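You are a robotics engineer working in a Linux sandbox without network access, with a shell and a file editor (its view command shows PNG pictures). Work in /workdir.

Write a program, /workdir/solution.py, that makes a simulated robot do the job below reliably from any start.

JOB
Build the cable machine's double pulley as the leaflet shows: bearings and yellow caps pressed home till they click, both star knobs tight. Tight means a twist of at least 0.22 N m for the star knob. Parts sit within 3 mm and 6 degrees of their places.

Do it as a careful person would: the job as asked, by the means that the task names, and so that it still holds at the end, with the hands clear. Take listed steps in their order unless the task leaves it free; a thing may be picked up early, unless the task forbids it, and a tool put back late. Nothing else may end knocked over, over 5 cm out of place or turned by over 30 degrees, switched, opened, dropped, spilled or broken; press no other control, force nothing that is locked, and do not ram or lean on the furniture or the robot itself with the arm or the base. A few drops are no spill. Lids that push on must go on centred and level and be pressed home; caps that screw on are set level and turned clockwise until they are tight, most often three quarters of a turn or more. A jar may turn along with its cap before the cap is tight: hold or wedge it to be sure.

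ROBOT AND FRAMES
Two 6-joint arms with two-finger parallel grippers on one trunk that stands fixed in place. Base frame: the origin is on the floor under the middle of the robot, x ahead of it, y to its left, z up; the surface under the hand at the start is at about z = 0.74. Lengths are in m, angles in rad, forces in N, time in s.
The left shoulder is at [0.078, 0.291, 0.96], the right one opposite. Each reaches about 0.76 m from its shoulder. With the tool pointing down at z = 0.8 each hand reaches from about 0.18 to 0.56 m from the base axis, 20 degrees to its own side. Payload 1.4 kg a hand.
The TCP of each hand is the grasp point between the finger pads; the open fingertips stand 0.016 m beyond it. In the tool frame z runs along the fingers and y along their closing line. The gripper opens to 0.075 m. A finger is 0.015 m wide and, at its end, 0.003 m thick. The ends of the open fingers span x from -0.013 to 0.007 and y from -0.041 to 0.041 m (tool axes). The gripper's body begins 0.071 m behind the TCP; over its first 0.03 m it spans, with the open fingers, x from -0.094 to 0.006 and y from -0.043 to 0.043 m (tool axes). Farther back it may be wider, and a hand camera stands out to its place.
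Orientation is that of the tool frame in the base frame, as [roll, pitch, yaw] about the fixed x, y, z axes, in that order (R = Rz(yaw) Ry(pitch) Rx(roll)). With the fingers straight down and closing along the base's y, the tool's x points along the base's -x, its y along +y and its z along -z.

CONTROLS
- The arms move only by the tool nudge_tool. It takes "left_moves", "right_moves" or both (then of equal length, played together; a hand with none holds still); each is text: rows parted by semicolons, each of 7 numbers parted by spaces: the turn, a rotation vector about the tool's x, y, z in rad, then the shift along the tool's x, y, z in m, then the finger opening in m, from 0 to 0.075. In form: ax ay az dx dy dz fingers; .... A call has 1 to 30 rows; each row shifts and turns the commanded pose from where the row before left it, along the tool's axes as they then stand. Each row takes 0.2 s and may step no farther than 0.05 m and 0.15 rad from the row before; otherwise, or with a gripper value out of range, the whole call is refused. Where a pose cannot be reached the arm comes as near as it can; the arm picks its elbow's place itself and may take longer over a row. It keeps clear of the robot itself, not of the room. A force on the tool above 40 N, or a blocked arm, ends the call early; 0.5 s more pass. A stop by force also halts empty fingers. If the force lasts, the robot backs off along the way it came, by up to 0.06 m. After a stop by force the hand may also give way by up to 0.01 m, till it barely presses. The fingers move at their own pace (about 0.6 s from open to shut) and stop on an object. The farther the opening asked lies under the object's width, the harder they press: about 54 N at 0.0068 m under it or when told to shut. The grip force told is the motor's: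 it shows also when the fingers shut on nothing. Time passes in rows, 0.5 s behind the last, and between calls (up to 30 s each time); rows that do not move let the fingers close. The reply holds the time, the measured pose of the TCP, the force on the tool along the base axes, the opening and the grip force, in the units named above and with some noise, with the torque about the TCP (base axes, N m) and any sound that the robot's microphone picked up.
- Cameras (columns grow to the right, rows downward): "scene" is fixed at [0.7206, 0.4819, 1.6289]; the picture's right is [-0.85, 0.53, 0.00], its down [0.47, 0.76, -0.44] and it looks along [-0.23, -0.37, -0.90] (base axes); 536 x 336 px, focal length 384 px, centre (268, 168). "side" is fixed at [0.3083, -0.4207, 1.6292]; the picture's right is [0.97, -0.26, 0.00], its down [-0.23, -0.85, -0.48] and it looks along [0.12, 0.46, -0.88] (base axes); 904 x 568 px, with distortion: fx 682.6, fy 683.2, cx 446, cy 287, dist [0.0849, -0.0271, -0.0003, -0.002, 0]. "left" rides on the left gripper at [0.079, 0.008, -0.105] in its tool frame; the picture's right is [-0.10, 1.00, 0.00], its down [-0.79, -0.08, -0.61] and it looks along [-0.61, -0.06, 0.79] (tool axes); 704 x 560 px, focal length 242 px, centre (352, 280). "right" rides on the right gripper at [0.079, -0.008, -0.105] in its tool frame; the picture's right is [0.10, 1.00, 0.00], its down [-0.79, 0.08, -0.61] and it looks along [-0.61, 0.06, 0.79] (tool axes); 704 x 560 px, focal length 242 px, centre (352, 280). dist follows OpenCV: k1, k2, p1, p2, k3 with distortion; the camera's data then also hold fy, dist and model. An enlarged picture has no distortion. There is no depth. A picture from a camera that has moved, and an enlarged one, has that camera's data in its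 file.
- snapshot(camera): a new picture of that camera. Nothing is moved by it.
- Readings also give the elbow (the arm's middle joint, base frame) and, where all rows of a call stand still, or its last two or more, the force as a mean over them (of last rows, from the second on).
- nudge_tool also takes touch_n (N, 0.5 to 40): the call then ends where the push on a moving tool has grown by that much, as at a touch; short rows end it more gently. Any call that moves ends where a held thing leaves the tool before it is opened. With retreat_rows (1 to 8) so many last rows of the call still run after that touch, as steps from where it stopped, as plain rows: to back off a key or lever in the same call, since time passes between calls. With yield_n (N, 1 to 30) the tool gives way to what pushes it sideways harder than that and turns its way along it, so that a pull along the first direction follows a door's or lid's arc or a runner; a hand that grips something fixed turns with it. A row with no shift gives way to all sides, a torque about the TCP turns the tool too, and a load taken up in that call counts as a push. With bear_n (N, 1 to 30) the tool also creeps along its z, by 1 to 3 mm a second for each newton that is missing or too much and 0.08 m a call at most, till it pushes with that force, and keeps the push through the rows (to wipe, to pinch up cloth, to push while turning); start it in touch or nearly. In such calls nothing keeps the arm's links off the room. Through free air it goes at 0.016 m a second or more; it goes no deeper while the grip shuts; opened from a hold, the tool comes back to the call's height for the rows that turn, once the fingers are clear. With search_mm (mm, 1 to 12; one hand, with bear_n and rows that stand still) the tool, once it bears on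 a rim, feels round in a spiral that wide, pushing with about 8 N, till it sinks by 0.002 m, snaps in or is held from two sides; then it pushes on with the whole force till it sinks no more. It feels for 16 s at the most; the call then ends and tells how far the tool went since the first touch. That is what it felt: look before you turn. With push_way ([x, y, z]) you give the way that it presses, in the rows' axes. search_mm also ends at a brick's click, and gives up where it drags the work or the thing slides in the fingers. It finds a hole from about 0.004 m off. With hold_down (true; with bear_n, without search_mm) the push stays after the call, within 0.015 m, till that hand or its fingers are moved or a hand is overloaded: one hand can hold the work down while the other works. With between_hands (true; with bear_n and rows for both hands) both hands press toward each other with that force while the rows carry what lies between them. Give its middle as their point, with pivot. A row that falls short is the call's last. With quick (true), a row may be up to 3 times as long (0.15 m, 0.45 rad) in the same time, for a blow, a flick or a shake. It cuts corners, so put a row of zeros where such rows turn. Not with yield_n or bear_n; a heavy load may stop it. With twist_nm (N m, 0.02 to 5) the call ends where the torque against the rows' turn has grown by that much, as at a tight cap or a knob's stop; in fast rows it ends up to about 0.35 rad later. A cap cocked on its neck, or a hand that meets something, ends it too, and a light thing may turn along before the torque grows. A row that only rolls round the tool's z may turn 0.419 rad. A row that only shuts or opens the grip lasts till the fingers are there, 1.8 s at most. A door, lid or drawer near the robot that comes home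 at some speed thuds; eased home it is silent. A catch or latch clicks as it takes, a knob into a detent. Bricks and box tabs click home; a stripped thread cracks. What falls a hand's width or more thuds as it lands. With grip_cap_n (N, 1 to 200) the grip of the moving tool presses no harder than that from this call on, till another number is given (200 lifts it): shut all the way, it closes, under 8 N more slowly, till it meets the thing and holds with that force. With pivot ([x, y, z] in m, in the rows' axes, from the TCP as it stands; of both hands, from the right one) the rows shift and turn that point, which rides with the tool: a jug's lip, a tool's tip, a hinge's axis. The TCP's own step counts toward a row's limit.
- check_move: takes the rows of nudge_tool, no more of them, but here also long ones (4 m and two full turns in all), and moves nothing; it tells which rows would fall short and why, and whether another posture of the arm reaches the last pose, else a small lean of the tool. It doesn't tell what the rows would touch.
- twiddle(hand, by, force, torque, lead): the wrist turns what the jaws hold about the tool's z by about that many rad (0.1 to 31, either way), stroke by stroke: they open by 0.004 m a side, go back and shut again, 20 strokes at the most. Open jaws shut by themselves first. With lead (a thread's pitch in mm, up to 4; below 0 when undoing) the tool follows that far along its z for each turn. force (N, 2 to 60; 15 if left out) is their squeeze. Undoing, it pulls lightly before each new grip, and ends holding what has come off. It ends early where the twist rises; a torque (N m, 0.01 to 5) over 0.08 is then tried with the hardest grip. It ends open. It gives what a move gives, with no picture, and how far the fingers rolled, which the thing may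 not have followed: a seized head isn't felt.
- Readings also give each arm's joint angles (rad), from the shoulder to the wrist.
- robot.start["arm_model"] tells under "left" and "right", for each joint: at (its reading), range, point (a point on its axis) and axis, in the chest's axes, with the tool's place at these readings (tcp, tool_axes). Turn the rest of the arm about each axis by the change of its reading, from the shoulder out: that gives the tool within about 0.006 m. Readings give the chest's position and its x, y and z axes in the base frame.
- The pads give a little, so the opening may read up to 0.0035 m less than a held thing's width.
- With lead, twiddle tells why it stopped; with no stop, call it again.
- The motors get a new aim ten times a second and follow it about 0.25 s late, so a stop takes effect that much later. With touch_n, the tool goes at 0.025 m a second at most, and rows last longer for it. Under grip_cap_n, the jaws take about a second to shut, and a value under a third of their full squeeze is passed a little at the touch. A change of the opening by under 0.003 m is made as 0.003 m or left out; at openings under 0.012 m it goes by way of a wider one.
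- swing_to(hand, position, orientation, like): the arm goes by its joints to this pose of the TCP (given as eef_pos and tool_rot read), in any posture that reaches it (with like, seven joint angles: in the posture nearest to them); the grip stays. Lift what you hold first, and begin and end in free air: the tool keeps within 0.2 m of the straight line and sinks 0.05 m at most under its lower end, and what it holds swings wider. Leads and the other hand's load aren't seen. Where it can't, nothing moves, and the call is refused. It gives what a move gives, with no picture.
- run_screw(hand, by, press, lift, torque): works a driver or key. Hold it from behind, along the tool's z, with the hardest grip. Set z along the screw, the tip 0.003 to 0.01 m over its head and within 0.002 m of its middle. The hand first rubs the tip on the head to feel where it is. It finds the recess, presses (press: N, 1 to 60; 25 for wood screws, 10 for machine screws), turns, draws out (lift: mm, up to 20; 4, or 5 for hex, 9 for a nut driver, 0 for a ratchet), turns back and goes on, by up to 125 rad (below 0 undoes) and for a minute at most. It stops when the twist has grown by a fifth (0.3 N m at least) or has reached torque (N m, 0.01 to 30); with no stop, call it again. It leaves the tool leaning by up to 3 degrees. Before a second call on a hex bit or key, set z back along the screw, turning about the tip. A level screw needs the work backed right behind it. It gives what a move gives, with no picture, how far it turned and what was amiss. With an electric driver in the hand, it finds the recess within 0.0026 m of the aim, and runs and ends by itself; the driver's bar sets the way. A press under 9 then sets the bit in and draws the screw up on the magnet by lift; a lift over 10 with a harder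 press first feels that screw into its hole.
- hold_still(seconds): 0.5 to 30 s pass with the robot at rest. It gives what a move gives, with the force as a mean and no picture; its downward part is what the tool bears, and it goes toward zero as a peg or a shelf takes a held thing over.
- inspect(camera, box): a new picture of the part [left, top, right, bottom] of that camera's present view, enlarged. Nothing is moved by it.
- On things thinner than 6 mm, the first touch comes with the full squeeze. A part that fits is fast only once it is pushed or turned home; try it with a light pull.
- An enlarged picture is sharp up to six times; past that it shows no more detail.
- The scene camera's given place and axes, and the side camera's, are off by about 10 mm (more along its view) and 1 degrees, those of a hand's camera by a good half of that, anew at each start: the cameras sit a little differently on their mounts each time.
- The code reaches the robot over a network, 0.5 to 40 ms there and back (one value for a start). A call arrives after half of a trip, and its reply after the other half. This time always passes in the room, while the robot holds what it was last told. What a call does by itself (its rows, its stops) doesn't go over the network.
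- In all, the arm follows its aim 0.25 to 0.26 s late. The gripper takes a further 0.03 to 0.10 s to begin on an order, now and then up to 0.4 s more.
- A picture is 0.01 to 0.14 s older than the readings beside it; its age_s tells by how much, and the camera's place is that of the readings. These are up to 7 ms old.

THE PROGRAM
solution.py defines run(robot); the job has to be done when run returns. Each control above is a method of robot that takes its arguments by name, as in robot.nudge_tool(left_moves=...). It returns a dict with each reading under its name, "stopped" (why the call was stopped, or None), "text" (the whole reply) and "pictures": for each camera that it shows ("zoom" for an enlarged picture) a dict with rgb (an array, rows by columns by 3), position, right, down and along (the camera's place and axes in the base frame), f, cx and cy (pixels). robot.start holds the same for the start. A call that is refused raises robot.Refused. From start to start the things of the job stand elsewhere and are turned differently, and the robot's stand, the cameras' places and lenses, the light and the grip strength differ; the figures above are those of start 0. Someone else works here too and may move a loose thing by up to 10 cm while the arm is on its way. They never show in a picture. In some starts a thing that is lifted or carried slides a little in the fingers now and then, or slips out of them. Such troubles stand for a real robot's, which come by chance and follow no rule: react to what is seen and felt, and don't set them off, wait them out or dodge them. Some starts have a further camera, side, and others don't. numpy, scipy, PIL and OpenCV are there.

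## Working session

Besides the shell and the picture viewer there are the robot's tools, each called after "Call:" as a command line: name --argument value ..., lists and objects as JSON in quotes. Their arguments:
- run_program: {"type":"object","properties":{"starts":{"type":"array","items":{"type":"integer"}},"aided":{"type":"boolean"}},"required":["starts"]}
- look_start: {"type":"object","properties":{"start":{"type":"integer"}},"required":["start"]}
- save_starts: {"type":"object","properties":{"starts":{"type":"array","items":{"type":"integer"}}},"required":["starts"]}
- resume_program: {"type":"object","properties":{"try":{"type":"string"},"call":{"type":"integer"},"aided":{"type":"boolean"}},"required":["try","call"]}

Start 0 reads:
time: 0.0
left_eef_pos: [0.2971, 0.1527, 1.0157]
left_tool_rot: [-3.114, 0.003, 3.133]
left_wrist_force: [-0.4, 0.1, 0.3]
left_ft_torque: [-0.02, 0.01, -0.03]
left_gripper_width: 0.075
left_grasp_force: 0.0
left_joint angles: [0.471, 0.169, 0.0, 1.499, 1.459, 1.548, 0.464]
left_elbow: [0.1169, 0.271, 1.2201]
right_eef_pos: [0.3111, -0.1172, 0.9577]
right_tool_rot: [3.121, 0.002, -3.13]
right_wrist_force: [-0.2, 0.5, -0.4]
right_ft_torque: [0.02, -0.03, -0.03]
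right_gripper_width: 0.075
right_grasp_force: 0.1
right_joint angles: [0.548, 0.279, 0.0, 1.595, 1.255, 1.553, 0.536]
right_elbow: [0.139, -0.2519, 1.2139]
chest position: [0.0001, -0.0, 0.96]
chest axes: [[1.0, 0.0, 0.0], [0.0, 1.0, 0.0], [0.0, 0.0, 1.0]]
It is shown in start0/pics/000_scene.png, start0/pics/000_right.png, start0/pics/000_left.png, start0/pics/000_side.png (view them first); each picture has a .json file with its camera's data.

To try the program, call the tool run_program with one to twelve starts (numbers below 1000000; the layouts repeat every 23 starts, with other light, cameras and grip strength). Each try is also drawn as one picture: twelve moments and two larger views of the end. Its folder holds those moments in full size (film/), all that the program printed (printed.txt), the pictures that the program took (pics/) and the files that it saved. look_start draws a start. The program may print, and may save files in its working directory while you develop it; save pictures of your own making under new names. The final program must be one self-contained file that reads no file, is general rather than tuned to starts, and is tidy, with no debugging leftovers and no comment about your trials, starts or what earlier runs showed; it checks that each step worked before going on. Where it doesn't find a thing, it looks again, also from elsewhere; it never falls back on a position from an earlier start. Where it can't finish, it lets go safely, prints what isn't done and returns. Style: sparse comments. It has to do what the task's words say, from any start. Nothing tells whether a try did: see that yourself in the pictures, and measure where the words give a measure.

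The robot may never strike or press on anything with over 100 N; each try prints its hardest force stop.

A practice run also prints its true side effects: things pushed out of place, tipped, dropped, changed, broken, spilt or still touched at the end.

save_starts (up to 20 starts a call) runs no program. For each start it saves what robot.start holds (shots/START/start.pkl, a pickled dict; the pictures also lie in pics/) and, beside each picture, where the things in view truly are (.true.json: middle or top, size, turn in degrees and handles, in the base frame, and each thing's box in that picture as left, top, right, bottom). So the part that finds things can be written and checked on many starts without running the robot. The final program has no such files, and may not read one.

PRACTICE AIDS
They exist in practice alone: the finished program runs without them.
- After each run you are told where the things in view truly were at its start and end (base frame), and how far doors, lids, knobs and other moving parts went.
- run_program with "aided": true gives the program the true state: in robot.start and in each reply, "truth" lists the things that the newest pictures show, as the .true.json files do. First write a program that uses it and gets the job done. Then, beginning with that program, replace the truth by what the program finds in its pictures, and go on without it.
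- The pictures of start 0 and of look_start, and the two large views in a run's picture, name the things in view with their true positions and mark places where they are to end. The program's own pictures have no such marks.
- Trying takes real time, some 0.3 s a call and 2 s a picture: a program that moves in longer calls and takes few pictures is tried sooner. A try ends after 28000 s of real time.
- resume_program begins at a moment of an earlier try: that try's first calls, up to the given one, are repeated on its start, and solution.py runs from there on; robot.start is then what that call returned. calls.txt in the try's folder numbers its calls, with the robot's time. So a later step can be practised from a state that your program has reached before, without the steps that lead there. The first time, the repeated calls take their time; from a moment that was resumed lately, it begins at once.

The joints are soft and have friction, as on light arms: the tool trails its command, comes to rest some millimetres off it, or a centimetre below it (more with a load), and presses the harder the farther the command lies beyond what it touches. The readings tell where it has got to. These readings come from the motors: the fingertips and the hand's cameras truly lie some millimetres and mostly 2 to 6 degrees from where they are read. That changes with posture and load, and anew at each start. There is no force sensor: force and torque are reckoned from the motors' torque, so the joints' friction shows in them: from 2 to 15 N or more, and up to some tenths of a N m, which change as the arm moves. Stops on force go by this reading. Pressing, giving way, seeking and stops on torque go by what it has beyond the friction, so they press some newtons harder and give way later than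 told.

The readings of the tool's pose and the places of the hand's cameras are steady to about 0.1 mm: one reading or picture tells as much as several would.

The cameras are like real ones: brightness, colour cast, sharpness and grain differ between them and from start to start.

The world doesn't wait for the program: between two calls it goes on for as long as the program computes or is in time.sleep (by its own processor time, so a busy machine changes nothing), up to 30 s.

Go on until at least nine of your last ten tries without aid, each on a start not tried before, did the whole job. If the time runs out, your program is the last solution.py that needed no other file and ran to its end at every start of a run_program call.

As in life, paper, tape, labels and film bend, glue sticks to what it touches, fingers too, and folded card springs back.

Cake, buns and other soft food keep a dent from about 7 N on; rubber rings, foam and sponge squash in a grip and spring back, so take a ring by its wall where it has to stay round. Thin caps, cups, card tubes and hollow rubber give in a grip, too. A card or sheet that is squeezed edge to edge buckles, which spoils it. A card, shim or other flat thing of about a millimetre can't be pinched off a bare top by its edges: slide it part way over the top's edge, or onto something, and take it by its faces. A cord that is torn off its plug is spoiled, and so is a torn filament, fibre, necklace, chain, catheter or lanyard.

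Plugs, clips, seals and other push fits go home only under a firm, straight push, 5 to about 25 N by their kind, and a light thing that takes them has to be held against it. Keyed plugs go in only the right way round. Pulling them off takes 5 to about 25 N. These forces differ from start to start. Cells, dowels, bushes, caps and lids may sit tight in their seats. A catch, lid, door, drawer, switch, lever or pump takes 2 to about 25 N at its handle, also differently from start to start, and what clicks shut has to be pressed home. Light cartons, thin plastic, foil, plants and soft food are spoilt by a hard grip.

```bash
cd /workdir; ls -laR . | head -100; cat start0/pics/*.json; nproc; free -g; python3 -V; pip list 2>/dev/null
```

```text
.:
total 16
drwxr-xr-x  4 agent agent 4096 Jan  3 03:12 .
drwxr-xr-x 22 root  root  4096 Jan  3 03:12 ..
drwxr-xr-x  2 agent agent 4096 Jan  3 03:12 pics
drwxr-xr-x  3 agent agent 4096 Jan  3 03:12 start0

./pics:
total 8
drwxr-xr-x 2 agent agent 4096 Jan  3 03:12 .
drwxr-xr-x 4 agent agent 4096 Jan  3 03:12 ..

./start0:
total 12
drwxr-xr-x 3 agent agent 4096 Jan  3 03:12 .
drwxr-xr-x 4 agent agent 4096 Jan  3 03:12 ..
drwxr-xr-x 2 agent agent 4096 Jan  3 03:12 pics

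./start0/pics:
total 2224
drwxr-xr-x 2 agent agent   4096 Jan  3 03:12 .
drwxr-xr-x 3 agent agent   4096 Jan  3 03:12 ..
-rw-r--r-- 1 agent agent    197 Jan  1  1970 000_left.json
-rw-r--r-- 1 agent agent 546750 Jan  1  1970 000_left.png
-rw-r--r-- 1 agent agent    199 Jan  1  1970 000_right.json
-rw-r--r-- 1 agent agent 582015 Jan  1  1970 000_right.png
-rw-r--r-- 1 agent agent    197 Jan  1  1970 000_scene.json
-rw-r--r-- 1 agent agent 320744 Jan  1  1970 000_scene.png
-rw-r--r-- 1 agent agent    278 Jan  1  1970 000_side.json
-rw-r--r-- 1 agent agent 792159 Jan  1  1970 000_side.png
{"position": [0.2177, 0.1638, 1.1195], "right": [0.1053, 0.994, -0.0268], "down": [0.785, -0.0666, 0.6159], "along": [0.6105, -0.086, -0.7874], "f": 241.8, "cx": 352.0, "cy": 280.0, "age_s": 0.018}{"position": [0.2317, -0.1281, 1.0632], "right": [-0.1098, 0.9937, 0.0213], "down": [0.7853, 0.0737, 0.6148], "along": [0.6094, 0.0843, -0.7884], "f": 241.8, "cx": 352.0, "cy": 280.0, "age_s": 0.032}{"position": [0.7206, 0.4819, 1.6289], "right": [-0.8498, 0.527, 0.0], "down": [0.4734, 0.7633, -0.4397], "along": [-0.2317, -0.3737, -0.8981], "f": 383.9, "cx": 268.0, "cy": 168.0, "age_s": 0.088}{"position": [0.3083, -0.4207, 1.6292], "right": [0.9655, -0.2604, 0.0], "down": [-0.2287, -0.8479, -0.4783], "along": [0.1245, 0.4618, -0.8782], "f": 682.6, "cx": 446.0, "cy": 287.0, "fy": 683.2, "dist": [0.0849, -0.0271, -0.0003, -0.002, 0], "model": "radial", "age_s": 0.048}2
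               total        used        free      shared  buff/cache   available
Mem:               3           0           3           0           0           3
Swap:              0           0           0
Python 3.13.15
```

View /workdir/start0/pics/000_scene.png

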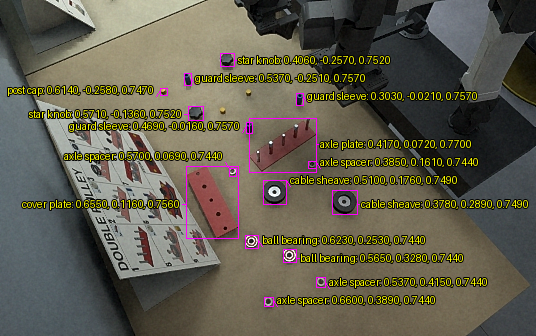

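View /workdir/start0/pics/000_side.png

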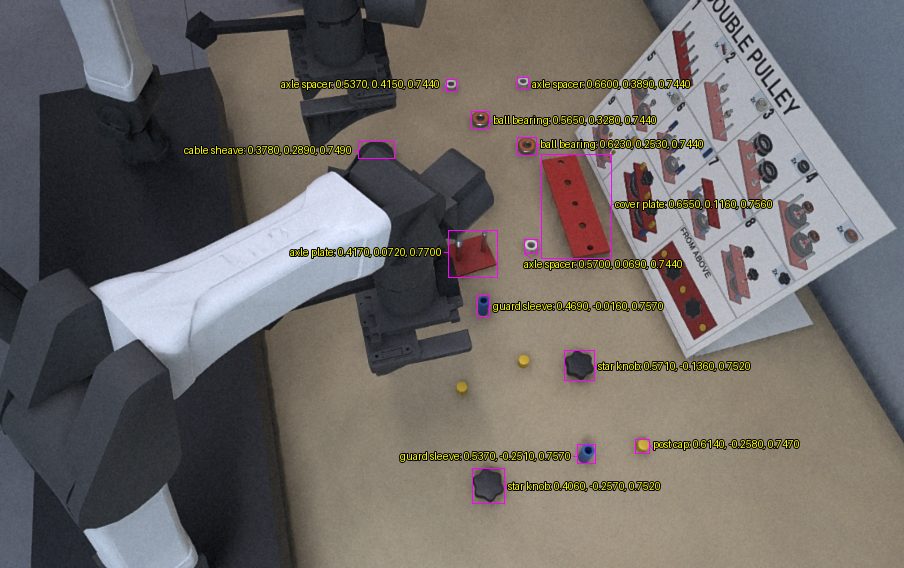

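View /workdir/start0/pics/000_left.png

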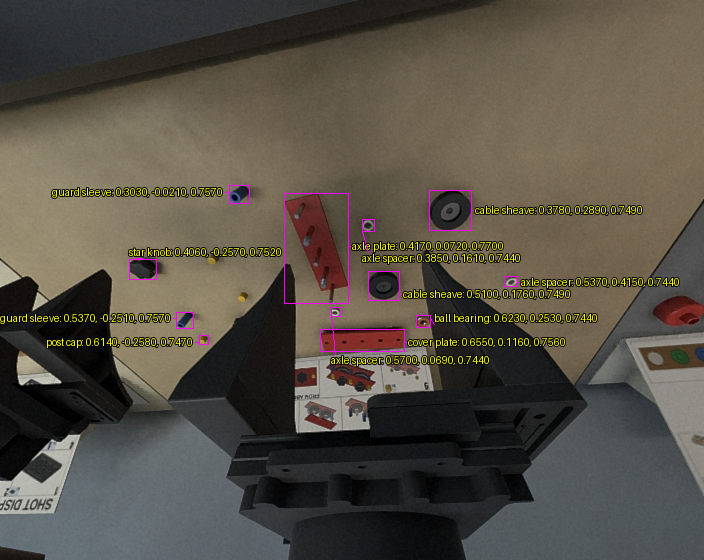

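View /workdir/start0/pics/000_right.png

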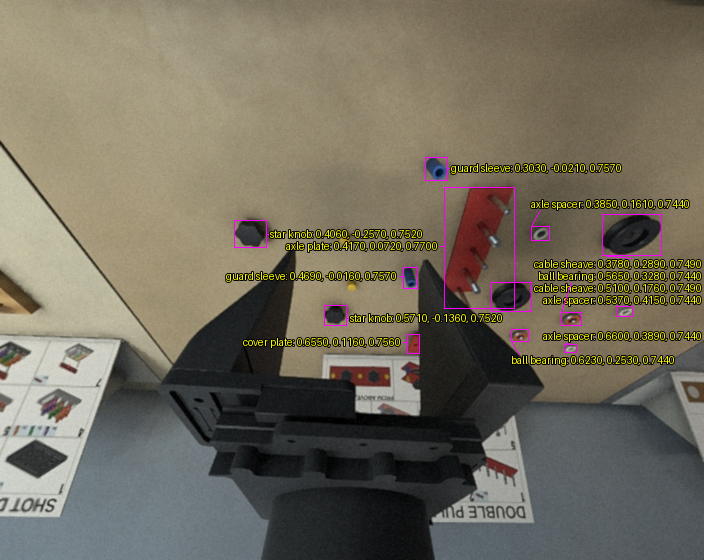

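Call:
save_starts --starts '[0,1,2,3,4,5,6,7,8,9,10,11]'

```text
shots/0: start.pkl, pics/000_scene.true.json, pics/000_right.true.json, pics/000_left.true.json, pics/000_side.true.json
shots/1: start.pkl, pics/000_scene.true.json, pics/000_right.true.json, pics/000_left.true.json, pics/000_side.true.json
shots/2: start.pkl, pics/000_scene.true.json, pics/000_right.true.json, pics/000_left.true.json, pics/000_side.true.json
shots/3: start.pkl, pics/000_scene.true.json, pics/000_right.true.json, pics/000_left.true.json, pics/000_side.true.json
shots/4: start.pkl, pics/000_scene.true.json, pics/000_right.true.json, pics/000_left.true.json, pics/000_side.true.json
shots/5: start.pkl, pics/000_scene.true.json, pics/000_right.true.json, pics/000_left.true.json, pics/000_side.true.json
shots/6: start.pkl, pics/000_scene.true.json, pics/000_right.true.json, pics/000_left.true.json, pics/000_side.true.json
shots/7: start.pkl, pics/000_scene.true.json, pics/000_right.true.json, pics/000_left.true.json, pics/000_side.true.json
shots/8: start.pkl, pics/000_scene.true.json, pics/000_right.true.json, pics/000_left.true.json, pics/000_side.true.json
shots/9: start.pkl, pics/000_scene.true.json, pics/000_right.true.json, pics/000_left.true.json, pics/000_side.true.json
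shots/10: start.pkl, pics/000_scene.true.json, pics/000_right.true.json, pics/000_left.true.json, pics/000_side.true.json
shots/11: start.pkl, pics/000_scene.true.json, pics/000_right.true.json, pics/000_left.true.json, pics/000_side.true.json
```

```bash
cd /workdir; cat > solution.py <<'E'
import numpy as np, cv2
def run(robot):
    print({k:(v if k!='pictures' else list(v)) for k,v in robot.start.items()})
    for i,b in enumerate([[570,0,904,370],[660,0,800,140],[700,90,900,260],[580,80,740,240],[620,180,820,360]]):
        r=robot.inspect(camera='side',box=b)
        print(r['text'])
        cv2.imwrite(f'leaf{i}.png',r['pictures']['zoom']['rgb'][:,:,::-1])
    r=robot.inspect(camera='scene',box=[30,90,230,290])
    cv2.imwrite(f'leaf9.png',r['pictures']['zoom']['rgb'][:,:,::-1])
    print({k:(v if k!='pictures' else list(v)) for k,v in r.items()})
    print(dir(robot))
E
```

```text
(no output)
```

Call:
run_program --starts '[0]' --aided true

```text
start 0: the program ran to its end; ended at 0 s after 6 calls; force stops 0; side effects: none; picture: runs/002_start0/film.png
truly, at the start (base frame, m): axle plate middle [0.417, 0.072, 0.77], turned 5.0 degrees; axle spacer middle [0.66, 0.389, 0.744], turned 80.0 degrees; axle spacer middle [0.537, 0.415, 0.744], turned -82.0 degrees; cable sheave middle [0.378, 0.289, 0.749], turned 163.0 degrees; axle spacer middle [0.385, 0.161, 0.744], turned 104.0 degrees; axle spacer middle [0.57, 0.069, 0.744], turned 14.0 degrees; cable sheave middle [0.51, 0.176, 0.749], turned 15.0 degrees; guard sleeve middle [0.303, -0.021, 0.757], turned 18.0 degrees; guard sleeve middle [0.469, -0.016, 0.757], turned -133.0 degrees; guard sleeve middle [0.537, -0.251, 0.757], turned -175.0 degrees; cover plate middle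 [0.655, 0.116, 0.756], turned -94.0 degrees; ball bearing middle [0.623, 0.253, 0.744], turned -138.0 degrees; star knob middle [0.571, -0.136, 0.752], turned 52.0 degrees; ball bearing middle [0.565, 0.328, 0.744], turned 137.0 degrees; star knob middle [0.406, -0.257, 0.752], turned 115.0 degrees; post cap middle [0.614, -0.258, 0.747], turned -130.0 degrees
truly, at the end (base frame, m): axle plate middle [0.417, 0.072, 0.77], turned 5.0 degrees; axle spacer middle [0.66, 0.389, 0.744], turned 80.0 degrees; axle spacer middle [0.537, 0.415, 0.744], turned -82.0 degrees; cable sheave middle [0.378, 0.289, 0.749], turned 163.0 degrees; axle spacer middle [0.385, 0.161, 0.744], turned 104.0 degrees; axle spacer middle [0.57, 0.069, 0.744], turned 14.0 degrees; cable sheave middle [0.51, 0.176, 0.749], turned 15.0 degrees; guard sleeve middle [0.303, -0.021, 0.757], turned 18.0 degrees; guard sleeve middle [0.469, -0.016, 0.757], turned -133.0 degrees; guard sleeve middle [0.537, -0.251, 0.757], turned -175.0 degrees; cover plate middle [0.655, 0.116, 0.756], turned -94.0 degrees; ball bearing middle [0.623, 0.253, 0.744], turned -138.0 degrees; star knob middle [0.571, -0.136, 0.752], turned 52.0 degrees; ball bearing middle [0.565, 0.328, 0.744], turned 137.0 degrees; star knob middle [0.406, -0.257, 0.752], turned 115.0 degrees; post cap middle [0.614, -0.258, 0.747], turned -130.0 degrees
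e spacer', 'centre': [0.537, 0.415, 0.744], 'size': [0.019, 0.019, 0.008], 'yaw': -82.0, 'tilt': 0, 'foot_top_z': [0.74, 0.748]}, {'name': 'cable sheave', 'centre': [0.378, 0.289, 0.749], 'size': [0.058, 0.057, 0.018], 'yaw': 163.0, 'tilt': 0, 'foot_top_z': [0.74, 0.758]}, {'name': 'axle spacer', 'centre': [0.385, 0.161, 0.744], 'size': [0.019, 0.019, 0.008], 'yaw': 104.0, 'tilt': 0, 'foot_top_z': [0.74, 0.748]}, {'name': 'axle spacer', 'centre': [0.57, 0.069, 0.744], 'size': [0.019, 0.019, 0.008], 'yaw': 14.0, 'tilt': 0, 'foot_top_z': [0.74, 0.748]}, {'name': 'cable sheave', 'centre': [0.51, 0.176, 0.749], 'size': [0.058, 0.057, 0.018], 'yaw': 15.0, 'tilt': 0, 'foot_top_z': [0.74, 0.758]}, {'name': 'guard sleeve', 'centre': [0.303, -0.021, 0.757], 'size': [0.016, 0.016, 0.035], 'yaw': 18.0, 'tilt': 0, 'foot_top_z': [0.74, 0.775]}, {'name': 'guard sleeve', 'centre': [0.469, -0.016, 0.757], 'size': [0.016, 0.016, 0.035], 'yaw': -133.0, 'tilt': 0, 'foot_top_z': [0.74, 0.775]}, {'name': 'guard sleeve', 'centre': [0.537, -0.251, 0.757], 'size': [0.016, 0.016, 0.035], 'yaw': -175.0, 'tilt': 0, 'foot_top_z': [0.74, 0.775]}, {'name': 'cover plate', 'centre': [0.655, 0.116, 0.756], 'size': [0.184, 0.056, 0.005], 'yaw': -94.0, 'tilt': 0, 'foot_top_z': [0.754, 0.759]}, {'name': 'ball bearing', 'centre': [0.623, 0.253, 0.744], 'size': [0.03, 0.029, 0.009], 'yaw': -138.0, 'tilt': 0, 'foot_top_z': [0.74, 0.749]}, {'name': 'star knob', 'centre': [0.571, -0.136, 0.752], 'size': [0.039, 0.039, 0.024], 'yaw': 52.0, 'tilt': 0, 'foot_top_z': [0.74, 0.764]}, {'name': 'ball bearing', 'centre': [0.565, 0.328, 0.744], 'size': [0.03, 0.029, 0.009], 'yaw': 137.0, 'tilt': 0, 'foot_top_z': [0.74, 0.749]}, {'name': 'star knob', 'centre': [0.406, -0.257, 0.752], 'size': [0.039, 0.039, 0.024], 'yaw':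 115.0, 'tilt': 0, 'foot_top_z': [0.74, 0.764]}, {'name': 'post cap', 'centre': [0.614, -0.258, 0.747], 'size': [0.015, 0.015, 0.014], 'yaw': -130.0, 'tilt': 0, 'foot_top_z': [0.74, 0.754]}], 'pictures': ['zoom']}
['Refused', '__class__', '__copy__', '__deepcopy__', '__delattr__', '__dict__', '__dir__', '__doc__', '__eq__', '__firstlineno__', '__format__', '__ge__', '__getattr__', '__getattribute__', '__getstate__', '__gt__', '__hash__', '__init__', '__init_subclass__', '__le__', '__lt__', '__module__', '__ne__', '__new__', '__reduce__', '__reduce_ex__', '__repr__', '__setattr__', '__sizeof__', '__static_attributes__', '__str__', '__subclasshook__', '__weakref__', '_answer', '_n', 'start']
```

```bash
cd /workdir; ls -R runs | head -60; head -c 6000 runs/002_start0/printed.txt; cat runs/002_start0/calls.txt; cat shots/0/pics/000_scene.true.json
```

```text
runs:
002_start0

runs/002_start0:
calls.txt
film
film.png
leaf0.png
leaf1.png
leaf2.png
leaf3.png
leaf4.png
leaf9.png
pics
printed.txt
solution.py

runs/002_start0/film:
00_0s.png
01_0s.png
02_0s.png
03_0s.png
04_0s.png
05_0s.png
06_0s.png
07_0s.png
08_0s.png
09_0s.png
10_0s.png
11_0s.png

runs/002_start0/pics:
000_left.json
000_left.png
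000_right.json
000_right.png
000_scene.json
000_scene.png
000_side.json
000_side.png
001_zoom.json
001_zoom.png
002_zoom.json
002_zoom.png
003_zoom.json
003_zoom.png
004_zoom.json
004_zoom.png
005_zoom.json
005_zoom.png
006_zoom.json
006_zoom.png
{'stopped': None, 'text': 'time: 0.0\nleft_eef_pos: [0.2971, 0.1527, 1.0157]\nleft_tool_rot: [-3.114, 0.003, 3.133]\nleft_wrist_force: [-0.4, 0.1, 0.3]\nleft_ft_torque: [-0.02, 0.01, -0.03]\nleft_gripper_width: 0.075\nleft_grasp_force: 0.0\nleft_joint angles: [0.471, 0.169, 0.0, 1.499, 1.459, 1.548, 0.464]\nleft_elbow: [0.1169, 0.271, 1.2201]\nright_eef_pos: [0.3111, -0.1172, 0.9577]\nright_tool_rot: [3.121, 0.002, -3.13]\nright_wrist_force: [-0.2, 0.5, -0.4]\nright_ft_torque: [0.02, -0.03, -0.03]\nright_gripper_width: 0.075\nright_grasp_force: 0.1\nright_joint angles: [0.548, 0.279, 0.0, 1.595, 1.255, 1.553, 0.536]\nright_elbow: [0.139, -0.2519, 1.2139]\nchest position: [0.0001, -0.0, 0.96]\nchest axes: [[1.0, 0.0, 0.0], [0.0, 1.0, 0.0], [0.0, 0.0, 1.0]]', 'time': 0.0, 'left_eef_pos': [0.2971, 0.1527, 1.0157], 'left_tool_rot': [-3.114, 0.003, 3.133], 'left_wrist_force': [-0.4, 0.1, 0.3], 'left_ft_torque': [-0.02, 0.01, -0.03], 'left_gripper_width': 0.075, 'left_grasp_force': 0.0, 'left_joint angles': [0.471, 0.169, 0.0, 1.499, 1.459, 1.548, 0.464], 'left_elbow': [0.1169, 0.271, 1.2201], 'right_eef_pos': [0.3111, -0.1172, 0.9577], 'right_tool_rot': [3.121, 0.002, -3.13], 'right_wrist_force': [-0.2, 0.5, -0.4], 'right_ft_torque': [0.02, -0.03, -0.03], 'right_gripper_width': 0.075, 'right_grasp_force': 0.1, 'right_joint angles': [0.548, 0.279, 0.0, 1.595, 1.255, 1.553, 0.536], 'right_elbow': [0.139, -0.2519, 1.2139], 'chest position': [0.0001, -0.0, 0.96], 'chest axes': [[1.0, 0.0, 0.0], [0.0, 1.0, 0.0], [0.0, 0.0, 1.0]], 'truth':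 [{'name': 'axle plate', 'centre': [0.417, 0.072, 0.77], 'size': [0.184, 0.056, 0.06], 'yaw': 5.0, 'tilt': 0, 'foot_top_z': [0.74, 0.8]}, {'name': 'axle spacer', 'centre': [0.66, 0.389, 0.744], 'size': [0.019, 0.019, 0.008], 'yaw': 80.0, 'tilt': 0, 'foot_top_z': [0.74, 0.748]}, {'name': 'axle spacer', 'centre': [0.537, 0.415, 0.744], 'size': [0.019, 0.019, 0.008], 'yaw': -82.0, 'tilt': 0, 'foot_top_z': [0.74, 0.748]}, {'name': 'cable sheave', 'centre': [0.378, 0.289, 0.749], 'size': [0.058, 0.057, 0.018], 'yaw': 163.0, 'tilt': 0, 'foot_top_z': [0.74, 0.758]}, {'name': 'axle spacer', 'centre': [0.385, 0.161, 0.744], 'size': [0.019, 0.019, 0.008], 'yaw': 104.0, 'tilt': 0, 'foot_top_z': [0.74, 0.748]}, {'name': 'axle spacer', 'centre': [0.57, 0.069, 0.744], 'size': [0.019, 0.019, 0.008], 'yaw': 14.0, 'tilt': 0, 'foot_top_z': [0.74, 0.748]}, {'name': 'cable sheave', 'centre': [0.51, 0.176, 0.749], 'size': [0.058, 0.057, 0.018], 'yaw': 15.0, 'tilt': 0, 'foot_top_z': [0.74, 0.758]}, {'name': 'guard sleeve', 'centre': [0.303, -0.021, 0.757], 'size': [0.016, 0.016, 0.035], 'yaw': 18.0, 'tilt': 0, 'foot_top_z': [0.74, 0.775]}, {'name': 'guard sleeve', 'centre': [0.469, -0.016, 0.757], 'size': [0.016, 0.016, 0.035], 'yaw': -133.0, 'tilt': 0, 'foot_top_z': [0.74, 0.775]}, {'name': 'guard sleeve', 'centre': [0.537, -0.251, 0.757], 'size': [0.016, 0.016, 0.035], 'yaw': -175.0, 'tilt': 0, 'foot_top_z': [0.74, 0.775]}, {'name': 'cover plate', 'centre': [0.655, 0.116, 0.756], 'size': [0.184, 0.056, 0.005], 'yaw': -94.0, 'tilt': 0, 'foot_top_z': [0.754, 0.759]}, {'name': 'ball bearing', 'centre': [0.623, 0.253, 0.744], 'size': [0.03, 0.029, 0.009], 'yaw': -138.0, 'tilt': 0, 'foot_top_z': [0.74, 0.749]}, {'name': 'star knob', 'centre': [0.571, -0.136, 0.752], 'size': [0.039, 0.039, 0.024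], 'yaw': 52.0, 'tilt': 0, 'foot_top_z': [0.74, 0.764]}, {'name': 'ball bearing', 'centre': [0.565, 0.328, 0.744], 'size': [0.03, 0.029, 0.009], 'yaw': 137.0, 'tilt': 0, 'foot_top_z': [0.74, 0.749]}, {'name': 'star knob', 'centre': [0.406, -0.257, 0.752], 'size': [0.039, 0.039, 0.024], 'yaw': 115.0, 'tilt': 0, 'foot_top_z': [0.74, 0.764]}, {'name': 'post cap', 'centre': [0.614, -0.258, 0.747], 'size': [0.015, 0.015, 0.014], 'yaw': -130.0, 'tilt': 0, 'foot_top_z': [0.74, 0.754]}], 'pictures': ['scene', 'right', 'left', 'side'], 'arm_model': {'left': {'at': [0.47176, 0.16877, 0.0, 1.49941, 1.4584, 1.54723, 0.46391], 'range': [[-2.58309, 3.01942], [-1.53589, 2.05949], [0.0, 0.0], [0.03491, 3.05433], [-1.53589, 1.53589], [0.03491, 3.10669], [-2.05949, 2.05949]], 'point': [[0.06, 0.3, -0.0409], [0.0778, 0.2909, 0.0], [0.0778, 0.2909, 0.0], [0.1173, 0.2707, 0.2603], [0.3397, 0.1573, 0.2962], [0.3759, 0.1388, 0.2228], [0.3408, 0.1558, 0.1869]], 'axis': [[0.0, 0.0, -1.0], [0.4545, 0.8907, 0.0], [0.0, 0.0, 0.0], [0.4545, 0.8907, 0.0], [0.4545, 0.8907, 0.0], [0.8906, -0.4544, 0.0151], [-0.0028, 0.0278, 0.9996]], 'slides': [False, False, False, False, False, False, False], 'tcp': [0.2972, 0.1525, 0.0558], 'tool_axes': [[-1.0, 0.0081, -0.003], [0.0081, 0.9996, -0.0278], [0.0028, -0.0278, -0.9996]]}, 'right': {'at': [0.54751, 0.27855, 0.0, 1.59558, 1.25507, 1.55422, 0.53599], 'range': [[-2.58309, 3.01942], [-1.53589, 2.05949], [0.0, 0.0], [0.03491, 3.05433], [-1.53589, 1.53589], [0.03491, 3.10669], [-2.05949, 2.05949]], 'point': [[0.06, -0.3, -0.0409], [0.0771, -0.2896, 0.0], [0.0771, -0.2896, 0.0], [0.139, -0.2518, 0.2538], [0.354, -0.1207, 0.2379], [0.3885, -0.0997, 0.1644], [0.3548, -0.1196, 0.1287]], 'axis': [[0.0, 0.0, 1.0], [-0.5206, 0.8538, 0.0], [0.0, 0.0, 0.0], [-0.5206, 0.8538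, 0.0], [-0.5206, 0.8538, 0.0], [-0.8538, -0.5205, -0.0125], [0.002, 0.0208, -0.9998]], 'slides': [False, False, False, False, False, False, False], 'tcp': [0.3111, -0.1173, -0.0024], 'tool_axes': [[-0.9999, -0.0117, -0.0023], [-0.0117, 0.9997, 0.0207], [0.002, 0.0208, -0.9998]]}}}
1.56 times; it has an f, cx and cy of its own
4.15 times; it has an f, cx and cy of its own
3.40 times; it has an f, cx and cy of its own
3.60 times; it has an f, cx and cy of its own
3.19 times; it has an f, cx and cy of its own
{'stopped': None, 'text': '1.68 times; it has an f, cx and cy of its own', '1.68 times; it has an f, cx and cy of its own': '', 'truth': [{'name': 'axle plate', 'centre': [0.417, 0.072, 0.77], 'size': [0.184, 0.056, 0.06], 'yaw': 5.0, 'tilt': 0, 'foot_top_z': [0.74, 0.8]}, {'name': 'axle spacer', 'centre': [0.66, 0.389, 0.744],1 0.1 s inspect
2 0.1 s inspect
3 0.2 s inspect
4 0.2 s inspect
5 0.3 s inspect
6 0.3 s inspect
{"time_s": 0.0, "things": [{"name": "axle plate", "centre": [0.417, 0.072, 0.77], "size": [0.184, 0.056, 0.06], "yaw": 5.0, "tilt": 0, "foot_top_z": [0.74, 0.8], "box": [249, 118, 316, 172]}, {"name": "axle spacer", "centre": [0.66, 0.389, 0.744], "size": [0.019, 0.019, 0.008], "yaw": 80.0, "tilt": 0, "foot_top_z": [0.74, 0.748], "box": [264, 297, 273, 306]}, {"name": "axle spacer", "centre": [0.537, 0.415, 0.744], "size": [0.019, 0.019, 0.008], "yaw": -82.0, "tilt": 0, "foot_top_z": [0.74, 0.748], "box": [316, 277, 325, 287]}, {"name": "cable sheave", "centre": [0.378, 0.289, 0.749], "size": [0.058, 0.057, 0.018], "yaw": 163.0, "tilt": 0, "foot_top_z": [0.74, 0.758], "box": [332, 190, 357, 214]}, {"name": "axle spacer", "centre": [0.385, 0.161, 0.744], "size": [0.019, 0.019, 0.008], "yaw": 104.0, "tilt": 0, "foot_top_z": [0.74, 0.748], "box": [308, 161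, 316, 168]}, {"name": "axle spacer", "centre": [0.57, 0.069, 0.744], "size": [0.019, 0.019, 0.008], "yaw": 14.0, "tilt": 0, "foot_top_z": [0.74, 0.748], "box": [229, 168, 236, 176]}, {"name": "cable sheave", "centre": [0.51, 0.176, 0.749], "size": [0.058, 0.057, 0.018], "yaw": 15.0, "tilt": 0, "foot_top_z": [0.74, 0.758], "box": [263, 180, 286, 204]}, {"name": "guard sleeve", "centre": [0.303, -0.021, 0.757], "size": [0.016, 0.016, 0.035], "yaw": 18.0, "tilt": 0, "foot_top_z": [0.74, 0.775], "box": [296, 93, 303, 105]}, {"name": "guard sleeve", "centre": [0.469, -0.016, 0.757], "size": [0.016, 0.016, 0.035], "yaw": -133.0, "tilt": 0, "foot_top_z": [0.74, 0.775], "box": [246, 122, 252, 133]}, {"name": "guard sleeve", "centre": [0.537, -0.251, 0.757], "size": [0.016, 0.016, 0.035], "yaw": -175.0, "tilt": 0, "foot_top_z": [0.74, 0.775], "box": [184, 73, 191, 85]}, {"name": "cover plate", "centre": [0.655, 0.116, 0.756], "size": [0.184, 0.056, 0.005], "yaw": -94.0, "tilt": 0, "foot_top_z": [0.754, 0.759], "box": [186, 166, 238, 238]}, {"name": "ball bearing", "centre": [0.623, 0.253, 0.744], "size": [0.03, 0.029, 0.009], "yaw": -138.0, "tilt": 0, "foot_top_z": [0.74, 0.749], "box": [245, 235, 258, 248]}, {"name": "star knob", "centre": [0.571, -0.136, 0.752], "size": [0.039, 0.039, 0.024], "yaw": 52.0, "tilt": 0, "foot_top_z": [0.74, 0.764], "box": [188, 106, 203, 120]}, {"name": "ball bearing", "centre": [0.565, 0.328, 0.744], "size": [0.03, 0.029, 0.009], "yaw": 137.0, "tilt": 0, "foot_top_z": [0.74, 0.749], "box": [283, 249, 296, 262]}, {"name": "star knob", "centre": [0.406, -0.257, 0.752], "size": [0.039, 0.039, 0.024], "yaw": 115.0, "tilt": 0, "foot_top_z": [0.74, 0.764], "box": [220, 53, 234, 66]}, {"name": "post cap", "centre": [0.614, -0.258, 0.747], "size": [0.015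, 0.015, 0.014], "yaw": -130.0, "tilt": 0, "foot_top_z": [0.74, 0.754], "box": [160, 88, 167, 95]}]}
```

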